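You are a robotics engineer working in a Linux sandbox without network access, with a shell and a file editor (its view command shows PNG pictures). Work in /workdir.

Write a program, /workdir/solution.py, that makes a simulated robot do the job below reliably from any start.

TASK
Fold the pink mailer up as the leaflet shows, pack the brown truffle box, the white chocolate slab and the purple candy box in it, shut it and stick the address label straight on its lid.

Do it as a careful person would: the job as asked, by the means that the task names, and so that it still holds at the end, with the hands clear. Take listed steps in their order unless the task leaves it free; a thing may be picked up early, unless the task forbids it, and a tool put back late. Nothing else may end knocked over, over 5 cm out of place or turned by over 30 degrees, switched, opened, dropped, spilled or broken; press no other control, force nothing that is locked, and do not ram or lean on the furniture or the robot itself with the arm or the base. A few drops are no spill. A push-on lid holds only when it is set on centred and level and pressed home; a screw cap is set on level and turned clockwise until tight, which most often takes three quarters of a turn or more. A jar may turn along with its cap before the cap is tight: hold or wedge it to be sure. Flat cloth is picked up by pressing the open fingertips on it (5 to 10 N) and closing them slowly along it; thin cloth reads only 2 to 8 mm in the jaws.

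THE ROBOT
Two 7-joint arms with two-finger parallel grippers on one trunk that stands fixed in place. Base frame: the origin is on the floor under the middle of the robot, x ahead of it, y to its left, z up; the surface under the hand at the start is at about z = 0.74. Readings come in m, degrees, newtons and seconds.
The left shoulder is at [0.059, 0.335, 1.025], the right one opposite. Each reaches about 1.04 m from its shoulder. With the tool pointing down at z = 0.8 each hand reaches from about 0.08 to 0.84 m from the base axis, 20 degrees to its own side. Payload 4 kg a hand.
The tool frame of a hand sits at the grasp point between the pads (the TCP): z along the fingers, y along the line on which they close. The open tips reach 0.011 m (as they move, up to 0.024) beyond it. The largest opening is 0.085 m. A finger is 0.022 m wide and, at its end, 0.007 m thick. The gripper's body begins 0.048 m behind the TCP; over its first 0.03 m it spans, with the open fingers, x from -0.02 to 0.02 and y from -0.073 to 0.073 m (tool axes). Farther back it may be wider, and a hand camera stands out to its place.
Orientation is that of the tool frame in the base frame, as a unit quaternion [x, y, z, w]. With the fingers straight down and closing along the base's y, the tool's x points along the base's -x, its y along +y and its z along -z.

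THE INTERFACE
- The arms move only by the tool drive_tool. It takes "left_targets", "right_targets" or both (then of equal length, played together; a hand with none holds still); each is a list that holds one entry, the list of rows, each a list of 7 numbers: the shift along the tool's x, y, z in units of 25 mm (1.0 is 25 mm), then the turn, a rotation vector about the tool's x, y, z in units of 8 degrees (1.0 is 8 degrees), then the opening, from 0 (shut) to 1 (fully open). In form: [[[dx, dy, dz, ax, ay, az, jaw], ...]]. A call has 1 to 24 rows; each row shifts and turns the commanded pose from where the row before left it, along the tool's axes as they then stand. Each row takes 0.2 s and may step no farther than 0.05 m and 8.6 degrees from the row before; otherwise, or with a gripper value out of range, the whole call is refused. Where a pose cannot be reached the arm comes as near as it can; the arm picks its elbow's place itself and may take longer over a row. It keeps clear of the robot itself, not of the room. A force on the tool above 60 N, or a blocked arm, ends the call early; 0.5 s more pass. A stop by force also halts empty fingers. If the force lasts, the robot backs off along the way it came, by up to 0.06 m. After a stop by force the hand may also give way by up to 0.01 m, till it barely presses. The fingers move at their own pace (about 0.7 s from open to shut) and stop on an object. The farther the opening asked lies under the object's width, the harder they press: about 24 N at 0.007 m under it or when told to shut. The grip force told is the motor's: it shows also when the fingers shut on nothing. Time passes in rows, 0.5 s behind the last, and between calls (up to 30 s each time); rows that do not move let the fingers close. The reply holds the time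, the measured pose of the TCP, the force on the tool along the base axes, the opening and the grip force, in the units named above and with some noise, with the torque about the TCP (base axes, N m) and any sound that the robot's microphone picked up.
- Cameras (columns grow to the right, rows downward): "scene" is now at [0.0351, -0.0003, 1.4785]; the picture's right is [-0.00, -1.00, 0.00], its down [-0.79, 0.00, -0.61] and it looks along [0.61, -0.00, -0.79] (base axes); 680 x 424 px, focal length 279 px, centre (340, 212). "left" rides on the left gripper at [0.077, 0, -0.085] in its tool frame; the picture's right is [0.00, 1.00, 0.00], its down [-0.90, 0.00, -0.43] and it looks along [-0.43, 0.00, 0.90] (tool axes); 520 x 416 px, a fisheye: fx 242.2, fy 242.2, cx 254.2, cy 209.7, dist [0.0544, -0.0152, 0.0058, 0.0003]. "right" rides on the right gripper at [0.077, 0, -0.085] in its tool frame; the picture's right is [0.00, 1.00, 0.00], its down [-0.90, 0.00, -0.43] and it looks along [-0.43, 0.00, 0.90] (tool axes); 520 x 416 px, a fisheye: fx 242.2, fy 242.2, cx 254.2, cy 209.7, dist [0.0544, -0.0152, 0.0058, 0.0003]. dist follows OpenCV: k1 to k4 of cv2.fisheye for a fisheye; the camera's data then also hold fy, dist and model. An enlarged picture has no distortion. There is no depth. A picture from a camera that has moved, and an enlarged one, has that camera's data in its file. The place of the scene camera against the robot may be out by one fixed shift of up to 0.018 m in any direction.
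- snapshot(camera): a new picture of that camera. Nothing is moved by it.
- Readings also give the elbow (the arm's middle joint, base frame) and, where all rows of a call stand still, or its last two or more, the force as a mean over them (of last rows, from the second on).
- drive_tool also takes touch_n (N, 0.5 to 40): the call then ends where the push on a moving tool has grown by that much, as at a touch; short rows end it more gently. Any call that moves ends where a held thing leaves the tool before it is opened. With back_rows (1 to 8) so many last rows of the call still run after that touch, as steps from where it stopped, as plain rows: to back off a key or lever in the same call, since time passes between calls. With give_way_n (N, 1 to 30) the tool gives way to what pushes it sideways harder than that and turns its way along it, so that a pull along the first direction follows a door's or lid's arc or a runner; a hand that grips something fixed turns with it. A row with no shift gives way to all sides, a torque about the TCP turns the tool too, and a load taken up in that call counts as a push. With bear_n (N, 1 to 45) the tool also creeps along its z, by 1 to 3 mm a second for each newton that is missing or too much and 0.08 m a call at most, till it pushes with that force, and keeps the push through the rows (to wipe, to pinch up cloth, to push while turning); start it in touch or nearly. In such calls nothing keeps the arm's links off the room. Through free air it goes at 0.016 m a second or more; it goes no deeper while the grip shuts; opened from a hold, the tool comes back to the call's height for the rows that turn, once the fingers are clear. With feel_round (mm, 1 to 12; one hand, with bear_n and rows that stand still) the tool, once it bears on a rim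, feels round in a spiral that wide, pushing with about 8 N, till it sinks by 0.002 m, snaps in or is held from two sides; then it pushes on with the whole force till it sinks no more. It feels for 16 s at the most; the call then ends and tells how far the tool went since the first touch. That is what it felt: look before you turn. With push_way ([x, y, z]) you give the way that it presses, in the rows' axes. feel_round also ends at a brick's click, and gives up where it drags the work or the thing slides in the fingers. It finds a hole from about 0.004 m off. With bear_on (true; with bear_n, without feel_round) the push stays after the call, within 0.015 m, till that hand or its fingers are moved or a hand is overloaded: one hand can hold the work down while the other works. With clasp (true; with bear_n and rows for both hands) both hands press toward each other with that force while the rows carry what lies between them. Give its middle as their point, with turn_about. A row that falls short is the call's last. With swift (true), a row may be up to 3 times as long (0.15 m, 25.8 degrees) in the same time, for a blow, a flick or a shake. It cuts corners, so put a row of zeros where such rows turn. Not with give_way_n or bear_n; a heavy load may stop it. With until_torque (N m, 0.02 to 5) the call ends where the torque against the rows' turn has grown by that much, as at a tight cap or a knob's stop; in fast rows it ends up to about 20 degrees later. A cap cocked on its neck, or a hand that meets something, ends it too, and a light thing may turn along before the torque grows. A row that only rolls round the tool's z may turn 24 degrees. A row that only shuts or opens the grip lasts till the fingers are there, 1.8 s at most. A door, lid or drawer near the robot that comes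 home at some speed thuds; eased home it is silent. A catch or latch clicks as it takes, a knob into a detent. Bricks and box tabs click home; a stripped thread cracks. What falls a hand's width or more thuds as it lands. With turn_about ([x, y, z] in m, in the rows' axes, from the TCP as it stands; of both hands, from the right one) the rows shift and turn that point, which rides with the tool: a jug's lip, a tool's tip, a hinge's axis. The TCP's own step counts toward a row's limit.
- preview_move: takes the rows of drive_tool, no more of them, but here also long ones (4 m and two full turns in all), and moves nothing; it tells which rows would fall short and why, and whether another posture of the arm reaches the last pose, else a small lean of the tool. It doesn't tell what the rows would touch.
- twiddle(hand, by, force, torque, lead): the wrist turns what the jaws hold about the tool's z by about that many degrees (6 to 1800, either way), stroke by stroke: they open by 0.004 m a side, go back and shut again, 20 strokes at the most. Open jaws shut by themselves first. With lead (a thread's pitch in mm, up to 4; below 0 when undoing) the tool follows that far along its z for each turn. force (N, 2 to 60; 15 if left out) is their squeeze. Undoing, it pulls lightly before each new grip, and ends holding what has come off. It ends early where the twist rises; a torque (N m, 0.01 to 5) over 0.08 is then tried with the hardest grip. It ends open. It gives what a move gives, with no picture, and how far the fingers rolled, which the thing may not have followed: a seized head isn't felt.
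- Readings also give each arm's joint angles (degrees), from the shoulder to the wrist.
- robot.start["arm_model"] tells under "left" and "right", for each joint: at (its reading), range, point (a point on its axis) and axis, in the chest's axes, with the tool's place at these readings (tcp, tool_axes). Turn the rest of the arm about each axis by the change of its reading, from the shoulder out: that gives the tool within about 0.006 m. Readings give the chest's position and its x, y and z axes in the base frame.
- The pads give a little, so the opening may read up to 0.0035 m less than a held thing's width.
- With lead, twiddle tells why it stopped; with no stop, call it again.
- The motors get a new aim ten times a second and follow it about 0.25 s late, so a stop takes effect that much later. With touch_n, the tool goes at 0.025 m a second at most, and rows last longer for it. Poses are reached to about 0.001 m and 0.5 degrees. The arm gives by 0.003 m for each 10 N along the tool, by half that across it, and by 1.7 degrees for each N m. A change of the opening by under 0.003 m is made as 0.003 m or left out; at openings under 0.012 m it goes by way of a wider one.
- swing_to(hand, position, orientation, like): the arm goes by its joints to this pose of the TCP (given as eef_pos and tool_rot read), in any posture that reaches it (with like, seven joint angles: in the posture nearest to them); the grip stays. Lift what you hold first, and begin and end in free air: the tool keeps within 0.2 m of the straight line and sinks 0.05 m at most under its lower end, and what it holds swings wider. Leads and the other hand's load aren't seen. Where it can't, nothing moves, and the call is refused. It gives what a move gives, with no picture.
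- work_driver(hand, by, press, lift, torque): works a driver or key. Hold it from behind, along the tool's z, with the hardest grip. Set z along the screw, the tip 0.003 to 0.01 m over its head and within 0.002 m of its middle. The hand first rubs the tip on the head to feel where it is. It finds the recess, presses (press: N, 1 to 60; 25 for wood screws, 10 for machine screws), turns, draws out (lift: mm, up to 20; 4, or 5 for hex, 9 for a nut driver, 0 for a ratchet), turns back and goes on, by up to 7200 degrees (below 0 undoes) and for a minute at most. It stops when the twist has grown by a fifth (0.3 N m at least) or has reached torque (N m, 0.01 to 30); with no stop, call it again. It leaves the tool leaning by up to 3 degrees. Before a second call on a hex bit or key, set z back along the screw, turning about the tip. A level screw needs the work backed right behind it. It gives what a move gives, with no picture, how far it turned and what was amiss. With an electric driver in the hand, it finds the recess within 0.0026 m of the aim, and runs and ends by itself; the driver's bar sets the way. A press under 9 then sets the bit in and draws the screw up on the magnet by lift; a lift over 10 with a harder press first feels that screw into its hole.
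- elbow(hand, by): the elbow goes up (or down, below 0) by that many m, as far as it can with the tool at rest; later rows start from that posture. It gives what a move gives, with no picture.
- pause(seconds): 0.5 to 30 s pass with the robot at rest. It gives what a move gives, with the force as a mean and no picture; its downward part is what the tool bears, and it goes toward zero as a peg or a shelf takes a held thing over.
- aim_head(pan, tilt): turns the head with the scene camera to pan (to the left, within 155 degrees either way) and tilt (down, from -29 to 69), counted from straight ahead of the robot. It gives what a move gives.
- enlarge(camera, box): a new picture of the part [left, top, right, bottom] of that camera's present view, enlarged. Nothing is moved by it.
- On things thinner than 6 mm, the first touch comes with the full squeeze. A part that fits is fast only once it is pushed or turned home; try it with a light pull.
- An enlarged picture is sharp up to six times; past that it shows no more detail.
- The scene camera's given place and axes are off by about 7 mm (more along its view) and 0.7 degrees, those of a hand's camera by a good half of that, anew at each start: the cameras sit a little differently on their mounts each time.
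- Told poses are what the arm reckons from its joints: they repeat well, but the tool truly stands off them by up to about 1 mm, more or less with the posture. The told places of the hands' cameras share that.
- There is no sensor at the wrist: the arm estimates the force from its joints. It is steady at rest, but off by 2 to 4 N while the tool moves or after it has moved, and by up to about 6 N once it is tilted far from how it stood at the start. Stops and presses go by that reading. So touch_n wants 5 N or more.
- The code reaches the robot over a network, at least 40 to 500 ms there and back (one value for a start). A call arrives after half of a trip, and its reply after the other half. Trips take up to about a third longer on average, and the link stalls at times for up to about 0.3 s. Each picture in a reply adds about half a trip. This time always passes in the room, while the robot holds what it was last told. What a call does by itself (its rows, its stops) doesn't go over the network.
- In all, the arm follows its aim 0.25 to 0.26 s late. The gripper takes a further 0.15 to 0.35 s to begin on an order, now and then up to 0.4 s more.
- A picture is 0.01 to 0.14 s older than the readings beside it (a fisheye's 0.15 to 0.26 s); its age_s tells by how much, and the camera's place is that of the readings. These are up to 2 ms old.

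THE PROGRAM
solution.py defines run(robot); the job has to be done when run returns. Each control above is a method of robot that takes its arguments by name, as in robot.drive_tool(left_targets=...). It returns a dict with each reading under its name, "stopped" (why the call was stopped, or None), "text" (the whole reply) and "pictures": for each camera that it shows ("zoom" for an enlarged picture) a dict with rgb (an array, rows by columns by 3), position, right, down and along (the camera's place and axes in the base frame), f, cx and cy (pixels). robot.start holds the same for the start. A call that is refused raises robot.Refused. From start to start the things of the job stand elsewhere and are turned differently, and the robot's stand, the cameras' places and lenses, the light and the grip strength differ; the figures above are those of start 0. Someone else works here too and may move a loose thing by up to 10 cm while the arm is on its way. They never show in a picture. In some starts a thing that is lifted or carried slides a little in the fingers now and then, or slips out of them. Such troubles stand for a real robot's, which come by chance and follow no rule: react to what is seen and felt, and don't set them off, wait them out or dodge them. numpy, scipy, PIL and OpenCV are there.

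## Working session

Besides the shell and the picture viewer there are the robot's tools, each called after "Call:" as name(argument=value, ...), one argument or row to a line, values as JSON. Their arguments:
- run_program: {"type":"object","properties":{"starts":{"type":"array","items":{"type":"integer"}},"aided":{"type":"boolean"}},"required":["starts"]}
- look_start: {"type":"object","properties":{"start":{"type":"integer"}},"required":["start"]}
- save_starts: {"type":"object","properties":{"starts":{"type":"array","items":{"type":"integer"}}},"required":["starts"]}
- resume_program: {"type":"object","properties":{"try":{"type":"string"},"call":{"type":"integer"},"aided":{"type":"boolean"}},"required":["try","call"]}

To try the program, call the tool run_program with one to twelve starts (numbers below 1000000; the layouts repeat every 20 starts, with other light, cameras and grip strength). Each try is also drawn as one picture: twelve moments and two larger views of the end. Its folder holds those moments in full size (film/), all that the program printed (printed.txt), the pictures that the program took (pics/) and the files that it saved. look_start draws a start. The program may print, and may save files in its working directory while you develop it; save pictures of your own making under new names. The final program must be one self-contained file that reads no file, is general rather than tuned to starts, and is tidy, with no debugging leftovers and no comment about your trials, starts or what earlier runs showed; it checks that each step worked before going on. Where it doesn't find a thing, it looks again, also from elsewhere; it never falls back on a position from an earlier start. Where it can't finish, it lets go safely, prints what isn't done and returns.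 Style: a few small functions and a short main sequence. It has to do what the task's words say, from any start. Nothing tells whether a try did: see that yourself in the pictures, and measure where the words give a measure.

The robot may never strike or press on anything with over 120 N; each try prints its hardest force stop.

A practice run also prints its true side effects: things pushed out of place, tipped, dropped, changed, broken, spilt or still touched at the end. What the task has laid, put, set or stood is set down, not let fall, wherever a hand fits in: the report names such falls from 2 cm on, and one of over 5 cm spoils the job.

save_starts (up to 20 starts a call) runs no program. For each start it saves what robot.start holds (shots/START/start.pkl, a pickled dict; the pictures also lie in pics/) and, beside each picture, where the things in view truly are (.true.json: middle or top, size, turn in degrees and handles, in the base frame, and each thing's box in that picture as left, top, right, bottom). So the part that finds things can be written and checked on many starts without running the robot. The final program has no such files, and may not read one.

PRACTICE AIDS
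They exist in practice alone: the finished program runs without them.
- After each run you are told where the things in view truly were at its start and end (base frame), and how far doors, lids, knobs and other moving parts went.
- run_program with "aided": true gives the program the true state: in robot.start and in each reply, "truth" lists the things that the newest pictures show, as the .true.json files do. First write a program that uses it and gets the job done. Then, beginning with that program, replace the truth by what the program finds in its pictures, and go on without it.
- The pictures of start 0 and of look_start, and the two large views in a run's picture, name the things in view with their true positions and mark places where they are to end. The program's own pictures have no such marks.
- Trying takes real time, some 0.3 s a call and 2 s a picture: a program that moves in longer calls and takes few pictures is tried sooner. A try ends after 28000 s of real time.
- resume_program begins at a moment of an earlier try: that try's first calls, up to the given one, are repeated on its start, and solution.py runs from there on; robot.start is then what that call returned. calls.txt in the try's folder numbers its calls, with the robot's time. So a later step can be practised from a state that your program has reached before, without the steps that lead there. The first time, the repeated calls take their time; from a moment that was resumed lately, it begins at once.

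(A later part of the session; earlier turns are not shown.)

```bash
cd /workdir; ls; cat mk.sh; wc -l src/*; cat src/f_pack.py
```

```text
dev
lg.sh
mk.sh
old
pics
runs
shots
solution.py
src
start0
#!/bin/bash
# dev build: sources + truth logging (+ extra files); "./mk.sh final" strips all of it
cd /workdir
if [ "$1" = final ]; then cat src/[a-i]_*.py | grep -v '#dev$' > solution.py; else cat src/[a-i]_*.py dev/dbg.py "$@" > solution.py; fi
python3 -c "import ast;ast.parse(open('solution.py').read())"
  221 src/a_motion.py
   56 src/b_shape.py
  170 src/c_see.py
  166 src/d_scene.py
  394 src/e_fold.py
  188 src/f_pack.py
  130 src/g_shut.py
   78 src/h_label.py
   24 src/i_main.py
 1427 total


ITEM_X = 0.004                        # the items lie side by side across the mailer, clear of where the flap goes in
CLEAR_OF_TUCKS = (-0.048, -0.08), (0.06, 0.063)
GRIPS = [(14, 0), (21, 0), (28, 0), (14, 0.012), (21, 0.012), (28, 0.012), (14, -0.012), (21, -0.012)]  # lean, shift along the item


def item_grip(item, grip, width, up=0.0):
    """The left hand astride an item, its fingertips just over what that lies on."""
    lean, along = grip
    return item.pose((along, 0, 0.0012 + 0.011 * np.sin(np.radians(lean)) + up), attitude(0, lean, 180), width, (0, 0, finger_reach(0.04)))


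def beside(box, width=None):
    """Where the left hand passes between the items and the open mailer."""
    return box.pose((-0.01, 0.22, 0.15), attitude(0, 5, 180), width)


def look_in(arms, scene):
    """Takes the left hand up from where it is and over the open mailer, and looks in."""
    _, y, z = scene.box.local(arms.aim["left"][0])
    via = [arms.shifted("left", (0, 0, max(0, 0.14 - z))), *[beside(scene.box)] * int(y > 0.2)]
    scene.approach("left", MAILER, lambda box: {"left": box.pose((-0.02, 0, 0.16), attitude(0, 12, 180), OPEN)}, *via)
    return scene.latest


def crowding(scene, name, point):
    """By how much an item at a point lies too near for the open hand: to the mailer with its wings, and to another item."""
    x, y, _ = scene.box.local(point)
    from_mailer = min(np.hypot(max(abs(x) - HALF_X, 0), max(abs(y) - HALF_Y, 0)), np.hypot(x - HALF_X, max(abs(y) - 0.135, 0)))
    from_items = min(np.linalg.norm(scene.places[each].origin - point) for each in ITEMS if each != name)
    return max(0, 0.07 - from_mailer), max(0, 0.085 - from_items)


def choose_grip(scene, name):
    """The way round and the grip in which an item is easy to take, clear of the raised lid and of the other items."""
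    item, others = scene.places[name], np.vstack([scene.footprint(each) for each in ITEMS if each != name])

    def cost(choice):
        place, (lean, along) = choice
        pose = item_grip(*choice, 0)
        x, y, _ = scene.box.local(pose[0] + pose[1] @ (0.08, 0, -0.125))
        from_lid = np.hypot(max(abs(x - 0.07) - 0.02, 0), max(abs(y) - 0.135, 0))
        from_others = (abs(place.local(others)[:, :2] - (along - 0.003, 0)) - (0.015, 0.04)).max(axis=1).min()
        roll = split_attitude("left", pose[1])[1]
        return (10 * strain("left", wrist_at(raised(pose, 0.06)), 0.36, 0.66) + 10 * max(0, 0.07 - from_lid) + 40 * max(0, 0.004 - from_others)
                + 0.004 * lean + 5 * abs(along) + 0.0005 * abs(roll) + 0.03 * max(-5 - roll, roll - 230, 0))
    return min(((Frame(item.origin, item.yaw + flip), grip) for flip in (0, 180) for grip in GRIPS), key=cost)


def take_item(arms, scene, name):
    """Picks an item up across its width; gives the grip if it holds it."""
    width = ITEMS[name][1]
    scene.places[name], grip = choose_grip(scene, name)
    arms.expect("")  #dev
    item = scene.approach("left", name, lambda item: {"left": item_grip(item, grip, OPEN, 0.12)}, beside(scene.box, OPEN))
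    if crowding(scene, name, item.origin)[0]:
        return None
    arms.ignore(name)  #dev
    arms.go("left", item_grip(item, grip, width + 0.013, 0.035))
    there = scene.spot(scene.view("left"), name) and scene.places[name].near(item, 0.008, 8)
    if there and arms.go("left", item_grip(item, grip, None, 0.025), item_grip(item, grip, None), touch_n=10):
        arms.go("left", *jaws(width - 0.008, 1.0))
        arms.log("took", ["left"])  #dev
        if arms.holds("left", width) and arms.go("left", *[item_grip(item, grip, None, up) for up in (0.005, 0.02, 0.12)], carrying=True):
            return grip
    arms.go("left", *jaws(width + 0.013, 0.4), item_grip(item, grip, None, 0.12))


def true_grip(arms, view, name, grip):
    """The grip on the held item as a view shows it: the item may have slid along in the fingers."""
    p, R, _ = item_grip(HOME, grip, 0)
    top = Frame((0, 0, 0), 0)
    top.R = arms.rot("left") @ R.T
    top.origin = arms.tip("left") + top.R @ ((0, 0, ITEMS[name][2]) - p)
    score, seen = match_print(view, PRINTS[name], top, (-2, 0, 2, 178, 180, 182), 75)
    arms.out("  in hand %.2f" % score, top.local(seen.origin) * 1000)  #dev
    return grip[0], grip[1] - top.local(seen.origin)[0] * (score > 0.55)


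def put_item(arms, scene, name, grip, y):
    """Sets the held item down on the mailer's floor; tells whether it was held all the way."""
    width, box = ITEMS[name][1], scene.box
    if not arms.go("left", beside(box), carrying=True):
        return False
    seen = scene.approach("left", MAILER, lambda box: {"left": beside(box)})
    box = box if seen.near(box, 0.007, 2) else seen       # the look from above was the sharper one
    scene.places[MAILER], grip = box, true_grip(arms, scene.latest, name, grip)
    spot = Frame(box.point(ITEM_X, y, CARD), box.yaw)
    way = [box.pose((-0.02, 0.1, 0.13), attitude(0, grip[0], 180)), *[item_grip(spot, grip, None, up) for up in (0.09, 0.05, 0.025)]]
    if not (arms.holds("left", width) and arms.go("left", *way, carrying=True)):
        return False
    arms.go("left", item_grip(spot, grip, None, -0.001), touch_n=8, carrying=True)
    arms.log("set", ["left"])  #dev
    held = arms.holds("left", width)
    arms.go("left", *jaws(width + 0.007), item_grip(spot, grip, None, 0.035))
    return held


def push_item(arms, box, name, y):
    """Pushes an item from near the middle of the floor out to one side."""
    def finger(y, z):
        return box.pose((ITEM_X, y, z), attitude(0, 14, 180), 0)
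    side = np.sign(y)
    arms.go("left", *stay(finger(-0.018 * side, 0.04), 0.6), finger(-0.018 * side, 0.009))
    arms.go("left", finger(y - side * (ITEMS[name][1] / 2 + 0.0098), 0.009), finger(0.01 * side, 0.012), finger(0, 0.04), step=0.012)


def drag(arms, box, grip, way, lean, toward, twist=0.0):
    """Slides an item along a way, and turns it, with a fingertip on a point of its top."""
    def finger(p, z, roll):
        return box.pose((*p[:2], z), attitude(roll, lean, toward), 0)
    arms.go("left", *stay(finger(grip + 0.02 * unit(toward), 0.14, -twist / 2), 0.6), finger(grip, 0.06, -twist / 2))
    arms.go("left", finger(grip, 0.045, -twist / 2), finger(grip, 0.012, -twist / 2), touch_n=6)
    z = box.local(arms.aim["left"][0])[2] - 0.006
    end = grip + way * (1 + 0.003 / max(0.003, np.linalg.norm(way)))
    arms.log("on item", ["left"])  #dev
    arms.go("left", finger(grip, z, -twist / 2), finger(end, z, twist / 2), finger(end, z + 0.025, twist / 2), step=0.012)


def shift_item(arms, scene, name, y):
    """Drags a packed item to a place across the mailer's floor, straightens it, and looks in again."""
    box, item = scene.box, scene.places[name]
    start = box.local(item.origin) * (1, 1, 0)
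    outmost = vec(start[0], max(start[1], y, key=abs), 0)
    grip = start + np.clip(outmost, (-0.025, -0.051, 0), (0.025, 0.051, 0)) - outmost
    drag(arms, box, grip, (ITEM_X, y, 0) - start, 20, -np.copysign(152, outmost[1]), np.clip(wrap(box.yaw - item.yaw, 180), -30, 30))
    arms.placed(name, y)  #dev
    scene.spot(look_in(arms, scene), name)
    arms.items()  #dev


def draw_clear(arms, scene, name):
    """Drags an item that lies too near the mailer or another item out into the open."""
    item, box = scene.places[name], scene.box

    def cost(way):
        crowded = [sum(crowding(scene, name, item.origin + t * way)) for t in (0.25, 0.5, 1)]
        return np.linalg.norm(way) + np.dot((3, 3, 8), crowded) + 8 * max(0, scene.off_board(item.origin + way) + 0.05) - 0.3 * way[1]
    way = min((far * unit(toward) for far in (0.03, 0.06, 0.09, 0.12) for toward in range(0, 360, 20)), key=cost)
    arms.out("draw clear", way * 1000)  #dev
    arms.fly({"left": [beside(box, 0)]})
    drag(arms, box, box.local(item.origin), way @ box.R, 30, 110)
    scene.places[name] = Frame(item.origin + way, item.yaw)
    arms.go("left", arms.shifted("left", (0, 0, 0.1)))


def pack_item(arms, scene, name, y):
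    """Brings an item into the mailer, and to a place across its floor."""
    for attempt in range(6):
        if attempt and any(crowding(scene, name, scene.places[name].origin)):
            draw_clear(arms, scene, name)
        grip = take_item(arms, scene, name)
        if grip and put_item(arms, scene, name, grip, 0.018 * np.sign(y)) and y:
            push_item(arms, scene.box, name, y)
        arms.placed(name, y)  #dev
        if not scene.spot(look_in(arms, scene), name):
            scene.seek("left", name)
        arms.items()  #dev
        if scene.in_box(scene.places[name].origin):
            break
    else:
        raise Failed(f"the {name} cannot be got into the mailer")
    for attempt in range(4):
        if not scene.places[name].near(Frame(scene.box.point(ITEM_X, y, 0), scene.box.yaw), 0.009, 10):
            shift_item(arms, scene, name, y)


def in_the_way(scene, name):
    """Whether a packed item lies where a wing or the flap has to go."""
    edges = scene.box.local(scene.footprint(name))[:, :2]
    return (edges < CLEAR_OF_TUCKS[0]).any() or (edges > CLEAR_OF_TUCKS[1]).any()


def pack(arms, scene):
    """Packs the items with room for the fingers between them, then closes them up clear of the lid's wings."""
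    look_in(arms, scene)
    for name, y in ((TRUFFLES, -0.055), (SLAB, 0.057), (CANDY, 0)):
        pack_item(arms, scene, name, y)
    for attempt in range(8):
        if not all([scene.spot(scene.latest, name) and scene.in_box(scene.places[name].origin) for name in ITEMS]):
            look_in(arms, scene)
            continue
        astray = [(name, y) for name, y in ((SLAB, 0.036), (TRUFFLES, -0.053), (CANDY, -0.008)) if in_the_way(scene, name)]
        if not astray:
            return
        shift_item(arms, scene, *astray[0])
    raise Failed("the items are not all seen in the mailer, clear of its lid")
```

```bash
cd /workdir; cat src/a_motion.py src/b_shape.py
```

```text
import re

import cv2
import numpy as np
from scipy.optimize import least_squares
from scipy.spatial.transform import Rotation

HANDS = ("left", "right")
DOWN = np.diag([-1.0, 1.0, -1.0])
TIP = 0.024                                   # shut fingertips beyond the TCP
OPEN = 0.085
SIDE = {"left": 1, "right": -1}
POSTURE = [-10, 25, -40, 85, 15, 80, 55]      # elbow up and out, wrist far from its stops
LOWEST_ROLL = {"left": -40.0, "right": -320.0}  # each wrist rolls through one turn from here


class Failed(Exception):
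    """A step did not work and cannot be mended."""


def vec(*a):
    return np.array(a, float)


def unit(deg):
    return vec(np.cos(np.radians(deg)), np.sin(np.radians(deg)), 0)


def polar(radius, deg):
    return radius * unit(deg)[:2]


def turn(axis, deg):
    return Rotation.from_rotvec(np.radians(deg) * np.asarray(axis, float)).as_matrix()


def rz(deg):
    return turn((0, 0, 1), deg)


def wrap(deg, period=360):
    return (deg + period / 2) % period - period / 2


def other(hand):
    return HANDS[hand == "left"]


def attitude(roll, lean=0.0, toward=0.0):
    """Tool pointing down, rolled about the vertical, its wrist then leant toward an azimuth."""
    return turn(unit(toward + 90), lean) @ rz(roll) @ DOWN


def split_attitude(hand, R):
    """The lean (rotation vector) and the roll of an attitude, in degrees."""
    axis = np.cross((0, 0, 1), -R[:, 2])
    lean = axis / (np.linalg.norm(axis) + 1e-12) * np.degrees(np.arccos(np.clip(-R[2, 2], -1, 1)))
    flat = turn(lean, -1) @ R @ DOWN
    low = LOWEST_ROLL[hand]
    return lean, (np.degrees(np.arctan2(flat[1, 0], flat[0, 0])) - low) % 360 + low


def finger_reach(width):
    """How far the fingertips reach beyond the TCP at an opening."""
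    return float(np.interp(width, [0, .02, .034, .05, .065, .075, .085],
                           [.024, .0238, .023, .0208, .0176, .0147, .011]))


def shoulder(hand):
    return vec(0.059, 0.335 * SIDE[hand], 1.025)


def strain(hand, wrist, near=0.29, far=0.69):
    """How far a wrist is from the span of distances to its shoulder in which the arm moves freely."""
    reach = np.linalg.norm(wrist - shoulder(hand))
    return max(near - reach, 0, reach - far)


def wrist_at(pose):
    return pose[0] - 0.334 * pose[1][:, 2]


def viewing(hand, point, roll, distance):
    """An easy pose from which a hand's camera sees a point at a distance, clear of the open fingers."""
    x, y, _ = shoulder(hand) - point
    attitudes = [attitude(roll, lean, np.degrees(np.arctan2(y, x))) for lean in sorted(range(-20, 41, 4), key=abs)]
    poses = [(point - R @ (distance * vec(-0.225, 0, 0.974) + (0.077, 0, -0.109)), R, None) for R in attitudes]
    return min(poses, key=lambda pose: strain(hand, wrist_at(pose), 0.47, 0.68))


def parked(hand):
    return vec(0.52, 0.40 * SIDE[hand], 0.97), attitude(135 * SIDE[hand]), None


def raised(pose, by):
    return (pose[0] + (0, 0, by), *pose[1:])


def stay(pose, seconds):
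    return [pose] * round(seconds / 0.2)


def jaws(width, seconds=0.8):
    """Rows in which only the fingers move."""
    return stay((None, None, width), seconds)


class Frame:
    """A level frame on the board; it turns poses given in it into base-frame poses."""

    def __init__(self, origin, yaw):
        self.origin, self.yaw, self.R = np.array(origin, float), yaw, rz(yaw)

    def point(self, *p):
        return self.origin + self.R @ vec(*p)

    def local(self, p):
        return (np.asarray(p) - self.origin) @ self.R

    def near(self, place, distance, angle):
        """Whether another place, seen from above, is within a distance and (either way round) an angle of this one."""
        return np.linalg.norm(self.local(place.origin)[:2]) < distance and abs(wrap(place.yaw - self.yaw, 180)) < angle

    def pose(self, p, R, width=None, spot=(0, 0, TIP)):
        """The pose that puts a spot of the tool (its shut tip, by default) at p."""
        R = self.R @ R
        return self.point(*p) + R @ (vec(0, 0, TIP) - spot), R, width


class Arms:
    """Moves the hands through poses (tip point, attitude, opening) and keeps the readings."""

    def __init__(self, robot):
        self.robot, self.read, self.aim, self.clicks = robot, {}, {}, 0
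        self.note(robot.pause(seconds=0.5))
        for hand in HANDS:
            self.aim[hand] = (self.tip(hand), self.rot(hand), min(OPEN, self.width(hand)))

    def note(self, reply):
        self.read.update(reply)
        self.clicks += reply["text"].count("click")
        return reply

    def rot(self, hand):
        return Rotation.from_quat(self.read[hand + "_tool_rot"]).as_matrix()

    def tip(self, hand):
        return self.read[hand + "_eef_pos"] + TIP * self.rot(hand)[:, 2]

    def width(self, hand):
        return self.read[hand + "_gripper_width"]

    def steps(self, hand, way, step, swing):
        out, (p, R, width) = [], self.aim[hand]
        for goal in way:
            p1, R1, width = (new if new is not None else old for new, old in zip(goal, (p, R, width)))
            (lean, roll), (lean1, roll1) = split_attitude(hand, R), split_attitude(hand, R1)
            angle = np.hypot(np.linalg.norm(lean1 - lean), roll1 - roll)
            n = int(np.ceil(max(np.linalg.norm(p1 - p) / step, angle / swing, 1) - 1e-6))
            for t in np.arange(1, n + 1) / n:
                out.append((p + t * (p1 - p),
                            turn(lean + t * (lean1 - lean), 1) @ rz(roll + t * (roll1 - roll)) @ DOWN, width))
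            p, R = p1, R1
        return out

    def rows(self, hand, steps):
        out = []
        for p1, R1, width in steps:
            p, R, _ = self.aim[hand]
            shift = R.T @ (p1 - TIP * R1[:, 2] - p + TIP * R[:, 2]) / 0.025
            spin = Rotation.from_matrix(R.T @ R1).as_rotvec(degrees=True) / 8
            out.append([float(x) for x in (*shift, *spin, width / OPEN)])
            self.aim[hand] = (p1, R1, width)
        return out

    def move(self, ways, step=0.04, carrying=False, **options):
        """Plays a list of poses for each hand named; tells whether they all ran to their end."""
        swing = 20 if options.get("swift") else 7.5
        plans = {hand: self.steps(hand, way, step, swing) for hand, way in ways.items()}
        count = max(map(len, plans.values()))
        plans = {hand: plan + plan[-1:] * (count - len(plan)) for hand, plan in plans.items()}
        for first in range(0, count, 24):
            targets = {hand + "_targets": [self.rows(hand, plan[first:first + 24])] for hand, plan in plans.items()}
            reply = self.note(self.robot.drive_tool(**targets, **options))
            halted = [h for h in HANDS if reply["stopped"] or h + " hand out of reach" in reply["text"]]
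            for hand in halted:
                self.aim[hand] = (self.tip(hand), self.rot(hand), self.aim[hand][2])
            if "left the tool" in (reply["stopped"] or "") and not carrying:
                row = first + int(re.search(r"row (\d+)", reply["stopped"]).group(1)) - 1
                return self.move({hand: plan[row:] for hand, plan in plans.items()}, step, **options)
            if halted:
                return False
        return True

    def go(self, hand, *way, **options):
        return self.move({hand: way}, **options)

    def fly(self, ways):
        """Quick moves through free air."""
        return self.move({hand: [*way, way[-1]] for hand, way in ways.items()}, step=0.1, swift=True)

    def park(self, hand):
        """Swings a hand aside, its arm into the posture from which all later poses can be reached."""
        p, R, _ = parked(hand)
        try:
            self.note(self.robot.swing_to(hand=hand, position=(p - TIP * R[:, 2]).tolist(),
                                          orientation=Rotation.from_matrix(R).as_quat().tolist(), like=POSTURE))
            self.aim[hand] = (self.tip(hand), self.rot(hand), self.aim[hand][2])
        except self.robot.Refused:
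            self.fly({hand: [parked(hand)]})

    def holds(self, hand, thickness):
        """Whether a hand's fingers have stopped on something this thick."""
        return -max(0.0015, 0.1 * thickness) < self.width(hand) - thickness < 0.003

    def shifted(self, hand, by, width=None):
        return self.aim[hand][0] + by, None, width

    def backed(self, hand, by, width=None):
        """The present pose, drawn back along the fingers."""
        return self.shifted(hand, -by * self.aim[hand][1][:, 2], width)


# The mailer's frame: origin under the middle of its floor, x toward the lid, y to the left.
CARD = 0.003
HALF_X, HALF_Y = 0.0565, 0.093        # hinges round the floor
WALL, BACK, LID, FLAP = 0.0625, 0.0635, 0.109, 0.056
OUTER, RIM, INNER = 0.063, 0.007, 0.061
EAR_Y, WING_Y = 0.090, 0.082
HEIGHT = 0.0668                       # of the shut mailer
DOUBLE = 0.010                        # thickness of a finished side wall
BOARD = (0.46, 0.8, 0.008)


def outline(*corners):
    """Points all along the edges of a polygon."""
    corners = np.array(corners, float)
    points = np.vstack([np.linspace(a, b, int(np.linalg.norm(b - a) / 0.006) + 1, endpoint=False)
                        for a, b in zip(corners, np.roll(corners, -1, 0))])
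    return np.c_[points, np.zeros(len(points))]


def mirrored(*half):
    return outline(*half, *[(x, -y) for x, y in half[::-1] if y])


def blank_panels():
    """Each panel's parent, its hinge's place and outward direction on that parent, and its outline."""
    panels = {"floor": (None, (0, 0), 0, mirrored((-HALF_X, HALF_Y), (HALF_X, HALF_Y))),
              "front": ("floor", (-HALF_X, 0), 180, mirrored((0, EAR_Y), (WALL, EAR_Y), (WALL, 0.01), (WALL - 0.007, 0.007), (WALL - 0.01, 0))),
              "back": ("floor", (HALF_X, 0), 0, mirrored((0, EAR_Y), (BACK, EAR_Y))),
              "lid": ("back", (BACK, 0), 0, mirrored((0, WING_Y), (LID, WING_Y))),
              "flap": ("lid", (LID, 0), 0, mirrored((0, 0.078), (0.034, 0.078), (0.049, 0.0715), (FLAP, 0.057)))}
    ear = vec((0, 0.0025), (0.051, 0.0025), (0.051, 0.044), (0.028, 0.058), (0, 0.06))
    wing = vec((0, 0.001), (0.018, 0.008), (0.035, 0.022), (0.053, 0.048), (0.053, 0.084), (0, 0.102))
    for hand, side in SIDE.items():
        panels.update({hand + " front ear": ("front", (0, -side * EAR_Y), -90 * side, outline(*ear * (1, side))),
                       hand + " back ear": ("back", (0, side * EAR_Y), 90 * side, outline(*ear * (1, -side))),
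                       hand + " wing": ("lid", (0, side * WING_Y), 90 * side, outline(*wing * (1, -side))),
                       hand + " outer": ("floor", (0, side * HALF_Y), 90 * side, mirrored((0, HALF_X), (OUTER, HALF_X))),
                       hand + " rim": (hand + " outer", (OUTER, 0), 0, mirrored((0, 0.054), (RIM, 0.054))),
                       hand + " inner": (hand + " rim", (RIM, 0), 0, mirrored((0, 0.053), (INNER, 0.0515)))})
    return panels


PANELS = blank_panels()


def faces(box, folds, eye):
    """The outlines of the panels' faces that are turned toward an eye, for angles of the creases."""
    places, out = {None: (box.point(0, 0, CARD / 2), box.R)}, []
    for name, (parent, (x, y), outward, points) in PANELS.items():
        p, R = places[parent]
        (c, s, _), (cf, sf, _) = unit(outward), unit(folds.get(name, 0))
        p, R = places[name] = p + R @ (x, y, 0), R @ vec((c * cf, -s, -c * sf), (s * cf, c, -s * sf), (sf, 0, cf))
        out.append(p + points @ R.T + R[:, 2] * np.copysign(CARD / 2, (eye - p) @ R[:, 2]))
    return out
```

```bash
cd /workdir; cat src/c_see.py src/d_scene.py | cut -c1-220
```

```text
def tones(rgb):
    """Brightness, redness and blueness, on scales on which the light only adds an offset."""
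    r, g, b = cv2.split(np.log(rgb.astype(np.float32) + 4))
    return cv2.merge([0.6 * g, r - g, b - g])


class View:
    """A hand camera's fisheye picture, sorted by colour. A mount (m, degrees) mends the camera's told place."""

    def __init__(self, pic, mount):
        self.pic, self.calibrated = pic, mount.any()
        self.remount(mount)
        rgb = cv2.GaussianBlur(pic["rgb"].astype(np.float32), (0, 0), 0.7)
        self.tones = tones(rgb)
        (r, g, b), (_, red, blue) = cv2.split(rgb), cv2.split(self.tones)
        self.tints = r + b - 2 * g, b - g      # both drop from card to wood, the second even where the card glares white
        self.purple = (blue > 0.15) & (blue > 0.75 * red) & (red > 0.05) & (b > 45)
        self.pink = (red + blue > 0.15) & (blue > -0.35) & (r > 45) & ~self.purple
        self.glare = (r > 246) & (blue > -0.09) & ~self.purple
        self.wood = (blue < -0.15) & (red > 0) & (g > 66) & ~self.pink
        self.dark = (g < 0.6 * np.percentile(g[:240, 100:420], 80)) & (blue > -0.3) & ~self.pink & ~self.purple

    def remount(self, mount):
        axes = np.stack([self.pic[key] for key in ("right", "down", "along")], 1)
        self.eye, self.axes = self.pic["position"] + axes @ mount[:3], axes @ turn(mount[3:], 1)

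    def bent(self, angle):
        return angle * np.polyval([*self.pic["dist"][::-1], 1], angle ** 2)

    def pixels(self, points):
        x, y, z = np.moveaxis((points - self.eye) @ self.axes, -1, 0)
        radius = np.hypot(x, y) + 1e-12
        scale = self.bent(np.minimum(np.arctan2(radius, z), 1.6)) / radius
        return np.stack([self.pic["cx"] + self.pic["f"] * scale * x, self.pic["cy"] + self.pic["fy"] * scale * y], -1)

    def ground(self, pixel, z):
        """Where the ray of a pixel meets a height."""
        way = (np.asarray(pixel) - (self.pic["cx"], self.pic["cy"])) / (self.pic["f"], self.pic["fy"])
        angles, radius = np.linspace(0, 1.6, 400), np.linalg.norm(way) + 1e-12
        angle = np.interp(radius, self.bent(angles), angles)
        ray = self.axes @ (*way * np.sin(angle) / radius, np.cos(angle))
        return self.eye + ray * (z - self.eye[2]) / min(ray[2], -0.05)

    def drawn(self, outlines):
        """The mask that these outlines fill."""
        mask = np.zeros(self.pink.shape, np.uint8)
        for points in outlines:
            cv2.fillPoly(mask, [np.round(self.pixels(points) * 8).astype(np.int32)], 1, shift=3)
        return mask


def sample(image, pixels):
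    return cv2.remap(image.astype(np.float32), np.asarray(pixels, np.float32), None, cv2.INTER_LINEAR)


def card_edges(view, outlines, span):
    """Finds the model's silhouette in a view: the points' numbers, their normals, and where the edges are seen."""
    mask = view.drawn(outlines)
    rings = [view.pixels(points) for points in outlines]
    pixels, along = np.vstack(rings), np.vstack([np.roll(ring, -1, 0) - np.roll(ring, 1, 0) for ring in rings])
    normals = along[:, ::-1] * (1, -1) / (np.linalg.norm(along, axis=1, keepdims=True) + 1e-9)

    def across(image, offsets):
        return sample(image, pixels[:, None] + normals[:, None] * np.asarray(offsets)[:, None])
    covered = across(mask, (-5, -2.5, 2.5, 5)) > 0.5
    behind, ahead = covered[:, :2].any(1), covered[:, 2:].any(1)
    normals[ahead] *= -1
    offsets = np.arange(-span, span + 0.1, 0.5)
    step = np.maximum(*[sum(across(tint, offsets - by) - across(tint, offsets + by) for by in (0.75, 1.5)) / 2 for tint in view.tints])
    free = ~(view.pink | view.glare | view.dark | view.purple)
    fits = (across(view.pink | view.glare, offsets - 2.5) > 0.5) & (across(free, offsets + 6) > 0.5) & (across(view.pink, offsets + 3) < 0.5)
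    score = step * fits * (1 - 0.3 * abs(offsets) / span)
    best = np.argmax(score, 1)
    peak = np.maximum(step - 0.7 * score.max(1, keepdims=True), 1e-9) * (abs(offsets - offsets[best, None]) <= 1.5)
    open_to_view = (behind != ahead) & (across(~view.dark, (-4, 6)).min(1) > 0.5)
    found = np.flatnonzero((behind != ahead) & (score.max(1) > 10))
    return found, normals[found], (pixels + normals * (peak @ offsets / peak.sum(1))[:, None])[found], open_to_view.sum()


def fit_mailer(views, box, folds, mount=None):
    """Fits the mailer's place, its loose creases (angle, spread) and, if given, the camera's mount to some views.

    Gives the place, the angles and the share of the silhouette in view that agrees with them."""
    loose = [name for name, (_, spread) in folds.items() if spread]
    spreads = vec(0.005, 0.005, 2, *[folds[name][1] for name in loose], *([0.004] * 3 + [0.4] * 3) * (mount is not None))

    def model(x):
        x = x * spreads
        angles = {name: angle for name, (angle, _) in folds.items()}
        angles.update({name: angles[name] + by for name, by in zip(loose, x[3:])})
        if mount is not None:
            mount[:] = x[-6:]
            for view in views:
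                view.remount(mount)
        return Frame(box.origin + (x[0], x[1], 0), box.yaw + x[2]), angles

    def misses(x):
        place, angles = model(x)
        return np.hstack([((view.pixels(np.vstack(faces(place, angles, view.eye))[found]) - seen) * normals).sum(1)
                          for view, (found, normals, seen, _) in zip(views, edges)])

    def cost(x, scale):
        miss = misses(x) / scale
        return np.r_[miss / (1 + miss ** 2) ** 0.4, x * np.r_[[0.3] * 3, [1] * (len(x) - 3)]]
    x = np.zeros(len(spreads))
    for span in (16, 10, 5, 3, 3):
        place, angles = model(x)
        edges = [card_edges(view, faces(place, angles, view.eye), span) for view in views]
        if min(len(found) for found, *_ in edges) < 20:
            return place, angles, 0.0
        x = least_squares(cost, x, args=(max(1.0, span / 4),), max_nfev=8).x
    return *model(x), float((abs(misses(x)) < 2).sum() / max(40, sum(edge[3] for edge in edges)))


def search_mailer(view, board, folds):
    """Places at which the mailer would cover the pink of a view, the likeliest first."""
    on_board = view.drawn([board.origin + mirrored((-0.22, 0.38), (0.22, 0.38))]) > 0
    seen = cv2.morphologyEx((view.pink | view.glare & on_board).astype(np.uint8), cv2.MORPH_OPEN, np.ones((3, 3)))
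    count, labels = cv2.connectedComponents(cv2.dilate(seen, np.ones((5, 5))))
    seen = (labels == np.argmax(np.bincount(labels[on_board & (seen > 0)], minlength=count))) & (seen > 0)
    angles, shown, out = {name: angle for name, (angle, _) in folds.items()}, ~view.dark, []

    def middle(mask):
        m = cv2.moments(mask.astype(np.uint8))
        return view.ground(vec(m["m10"], m["m01"]) / max(m["m00"], 1), board.origin[2])
    for yaw in range(0, 360, 10) if seen.any() else ():
        box = Frame(middle(seen), yaw)
        for _ in range(4):
            mask = (view.drawn(faces(box, angles, view.eye)) > 0) & shown
            box = Frame(box.origin + 0.9 * (middle(seen) - middle(mask)), yaw)
        out.append(((mask & seen).sum() / (mask | seen).sum(), box))
    return [box for _, box in sorted(out, key=lambda pair: -pair[0])]


def draw_print(design, step):
    """The tones of a print (half size, ground colour, patches), at so many mm a pixel."""
    half, ground, *patches = design
    x, y = np.meshgrid(*[np.arange(-int(side / step), int(side / step) + 1) * step for side in half])
    rgb = np.zeros((*x.shape, 3)) + ground
    for (x0, y0, x1, y1), colour in patches:
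        inside = np.minimum(np.minimum(x - x0, x1 - x), np.minimum(y - y0, y1 - y))
        rgb += np.clip(0.5 + inside / (step + 1.5), 0, 1)[..., None] * (colour - rgb)
    return tones(rgb)


def match_print(view, design, plane, turns=range(-10, 11), span=55, step=0.6):
    """How well a print matches a view at best, and where: on a frame's plane, within a span (mm) and some turns of it."""
    template, n = draw_print(design, step), int(span / step)
    dy, dx = template.shape[0] // 2, template.shape[1] // 2
    grid = np.stack(np.meshgrid(*[np.arange(-n, n + 1) * step / 1000] * 2, 0), -1)[:, :, 0]
    plan, out = sample(view.tones, view.pixels(plane.origin + grid @ plane.R.T)), []
    for by in turns:
        image = cv2.warpAffine(plan, cv2.getRotationMatrix2D((n, n), by, 1), plan.shape[:2])
        tint = cv2.blur(image, (2 * dx + 1, 2 * dy + 1))[dy:-dy, dx:-dx] - template.mean((0, 1))
        score = cv2.matchTemplate(image, template, cv2.TM_CCOEFF_NORMED) - np.maximum(np.hypot(tint[..., 1], tint[..., 2]) - 0.2, 0)
        _, best, _, (column, row) = cv2.minMaxLoc(score)
        out.append((best, Frame(plane.point(*rz(by) @ grid[row + dy, column + dx]), plane.yaw + by)))
    return max(out, key=lambda pair: pair[0])


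def find_board(views, z):
    """The board's middle: wood lies just inside its outline, and bare table just outside."""
    grid = np.stack(np.meshgrid(np.arange(0.1, 1.0, 0.005), np.arange(-0.7, 0.7, 0.005), z, indexing="ij"), -1)[:, :, 0]
    wood = sum(sample(1.0 * view.wood - ~(view.wood | view.pink | view.dark), view.pixels(grid)) for view in views)
    rows, columns = (round(side / 0.01) * 2 + 1 for side in BOARD[:2])
    band = np.pad(np.pad(np.zeros((rows - 6, columns - 6)), 3, constant_values=1), 3, constant_values=-1)
    score = cv2.filter2D(wood, -1, band, borderType=cv2.BORDER_CONSTANT)
    return Frame(grid[np.unravel_index(score.argmax(), score.shape)], 0)


MAILER, LABEL = "pink mailer", "address label"
TRUFFLES, SLAB, CANDY = "brown truffle box", "white chocolate slab", "purple candy box"
ITEMS = {TRUFFLES: (0.09, 0.04, 0.019), SLAB: (0.085, 0.04, 0.016), CANDY: (0.06, 0.042, 0.019)}
FEEDER_TOP = 0.0755

# What is printed on the things' tops: the half size (mm) and colour of the ground, then rectangles and their colours.
PAPER = (205, 190, 178)
PRINTS = {TRUFFLES: ((42, 17), (100, 64, 50), ((22, -20, 33, 20), (230, 180, 75)), ((-16, 5, -5, 14), (215, 165, 72)),
                     ((-37, -12, 16, -4), (155, 112, 60))),
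          SLAB: ((26, 18), (228, 208, 155), ((-14, -22, 14, 22), (85, 165, 145)), ((-8, 0, 8, 8), (235, 238, 230)),
                 ((-4, -6, 4, 2), (235, 238, 230))),
          CANDY: ((27, 18), (172, 122, 202), ((14, -21, 22, 21), (230, 220, 215)), ((-12, 5, -2, 14), (225, 212, 214)),
                  ((-25, -12, 10, -4), (200, 170, 208))),
          LABEL: ((24, 34), PAPER, ((-23.5, -33.5, 23.5, 33.5), (185, 95, 90)), ((-21.5, -31.5, 21.5, 31.5), PAPER),
                  ((-7, -26, 0, -11), (180, 55, 55)), ((-11, -22, -5, -15), (180, 55, 55)), ((12, -26, 17, 28), (195, 140, 130)))}

# Where a hand looks from when it misses a thing: ahead of that thing's last place, out to its own side, and its roll.
VANTAGES = [(0, 0.14, 20), (0, 0.16, 170), (-0.1, 0.22, 90), (0.1, 0.26, 130)]


class Scene:
    """What the hands' cameras have shown: the board, the places of the things and the angles of the mailer's creases."""

    def __init__(self, arms):
        self.arms, self.mounts = arms, {hand: np.zeros(6) for hand in HANDS}
        self.board, self.places = Frame((0.53, -0.03, 0.74 + BOARD[2]), 0), {}
        self.folds, self.angles, self.latest = {}, {}, None

    @property
    def box(self):
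        return self.places[MAILER]

    @property
    def top(self):
        return self.board.origin[2]

    def view(self, hand):
        self.latest = View(self.arms.note(self.arms.robot.snapshot(camera=hand))["pictures"][hand], self.mounts[hand])
        return self.latest

    def aloft(self, pose):
        """A pose lifted clear of the raised lid."""
        return raised(pose, max(0, self.top + 0.26 - pose[0][2]))

    def in_box(self, point):
        return MAILER in self.places and (abs(self.box.local(point))[:2] < (HALF_X, HALF_Y)).all()

    def off_board(self, point):
        return (abs(self.board.local(point))[:2] - vec(*BOARD[:2]) / 2).max()

    def spot_mailer(self, view):
        def guesses():
            yield from [self.box] if MAILER in self.places else []
            yield from search_mailer(view, self.board, self.folds)[:3]
        for guess in guesses():
            box, angles, share = fit_mailer([view], Frame((*guess.origin[:2], self.top), guess.yaw), self.folds,
                                            None if view.calibrated else np.zeros(6))
            self.share = share  #dev
            if share > 0.5:
                self.angles = angles
                return box

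    def spot_print(self, view, name):
        height = ITEMS[name][2] if name in ITEMS else FEEDER_TOP
        z = self.top + height
        mm = 1000 * (view.eye[2] - z)
        plane = Frame(view.ground((view.pic["cx"], view.pic["cy"]), z), 0)
        _, place = match_print(view, PRINTS[name], plane, range(0, 360, 12), 1.2 * mm, mm / 140)
        z += CARD if self.in_box(place.origin) else -BOARD[2] * (self.off_board(place.origin) > 0.015)
        score, place = match_print(view, PRINTS[name], Frame(view.ground(view.pixels(place.origin), z), place.yaw))
        self.share = score  #dev
        if score > 0.5:
            return Frame(place.origin - (0, 0, height * (name in ITEMS)), place.yaw)

    def spot(self, view, name):
        """Notes where a view shows a thing; tells whether it does."""
        place = self.spot_mailer(view) if name == MAILER else self.spot_print(view, name)
        if place:
            last = self.places[name].yaw if name in self.places else 90 * (name == MAILER)
            self.places[name] = Frame(place.origin, last + wrap(place.yaw - last, 180 if name in ITEMS else 360))
        return place is not None

    def seek(self, hand, name):
        """Looks for a thing from high up and from several sides."""
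        side, (x, y, z) = SIDE[hand], self.places.get(name, self.board).origin
        for ahead, out, roll in VANTAGES:
            target = vec(np.clip(x + ahead, 0.4, 0.7), np.clip(side * y + out, 0, 0.5) * side, z)
            self.arms.fly({hand: [self.aloft(self.arms.aim[hand]), viewing(hand, target, roll * side, 0.36)]})
            if self.spot(self.view(hand), name):
                return self.places[name]
        raise Failed(f"the {name} is not to be seen")

    def approach(self, hand, name, hover, *via):
        """Flies the hands to their poses over a thing, which one of them then finds; follows it if it has moved."""
        poses = hover(self.places[name])
        self.arms.fly({each: [*via * (each == hand), pose] for each, pose in poses.items()})
        seen = self.spot(self.view(hand), name)
        if not seen:
            self.seek(hand, name)
        new = hover(self.places[name])
        if not seen or np.linalg.norm(new[hand][0] - poses[hand][0]) > 0.03:
            self.arms.fly({each: [self.aloft(self.arms.aim[each]), self.aloft(pose), pose] for each, pose in new.items()})
            self.spot(self.view(hand), name)
        return self.places[name]

    def feel_top(self):
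        """Touches the mailer's floor, which tells the height of the board."""
        def finger(z):
            return self.box.point(0, 0, z), attitude(20), 0
        self.arms.fly({"left": [finger(0.1), finger(0.025)]})
        if self.arms.go("left", finger(-0.02), touch_n=7):
            raise Failed("the board is not to be felt")
        self.arms.out("touch", (self.arms.tip("left")[2] - CARD - 0.748) * 1000, self.arms.read["left_contact_force"])  #dev
        self.board = Frame((*self.board.origin[:2], self.arms.tip("left")[2] - CARD), 0)
        self.arms.fly({"left": [finger(0.15)]})

    def two_views(self, hand):
        """Two views of the flat mailer from opposite sides, and from different heights."""
        side = SIDE[hand]
        self.arms.fly({other(hand): [parked(other(hand))], hand: [viewing(hand, self.board.origin, 180 * side, 0.38)]})
        wide = self.view(hand)
        self.board = find_board([wide], self.top)
        if not self.spot(wide, MAILER):
            self.seek(hand, MAILER)
        self.arms.fly({hand: [viewing(hand, self.box.point(0.06, 0, 0), 20 * side, 0.28)]})
        return [wide, self.view(hand)]

    def calibrate(self, hand, views):
        """Finds how a hand's camera sits on its mount; tells whether the views agree."""
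        box, _, share = fit_mailer(views, Frame((*self.box.origin[:2], self.top), self.box.yaw), {}, self.mounts[hand])
        self.arms.out("mount", hand, self.mounts[hand] * (1000, 1000, 1000, 1, 1, 1), share)  #dev
        if share > 0.7:
            self.places[MAILER] = box
        else:
            self.mounts[hand][:] = 0
        return share > 0.7

    def survey(self):
        views = {}
        for hand in HANDS:
            self.arms.park(hand)
            views[hand] = self.view(hand)
        for hand in HANDS:
            pair = self.two_views(hand)
            if hand == "left":
                self.feel_top()
            if not (self.calibrate(hand, pair) or self.calibrate(hand, pair := self.two_views(hand))):
                raise Failed("the mailer does not show clearly")
            views[hand].remount(self.mounts[hand])
            for name in ITEMS if hand == "left" else [LABEL]:
                if not any(self.spot(view, name) for view in (views[hand], *pair)):
                    self.seek(hand, name)
        self.arms.fly({"right": [parked("right")]})

    def footprint(self, name):
        """Points along the edges of an item."""
        x, y, _ = vec(*ITEMS[name]) / 2
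        return self.places[name].origin + mirrored((-x, y), (x, y)) @ self.places[name].R.T

    def obstacles(self):
        """Points on the things that stand about: the leaflet behind the board, the feeder and the items."""
        points = [self.board.point(BOARD[0] / 2 + 0.03, y, 0) for y in np.arange(-0.3, 0.3, 0.03)]
        points += [self.places[LABEL].point(*p) for p in mirrored((-0.005, 0.063), (0.121, 0.063))[::3]]
        return np.vstack([points, *[self.footprint(name)[::2] for name in ITEMS]])
```

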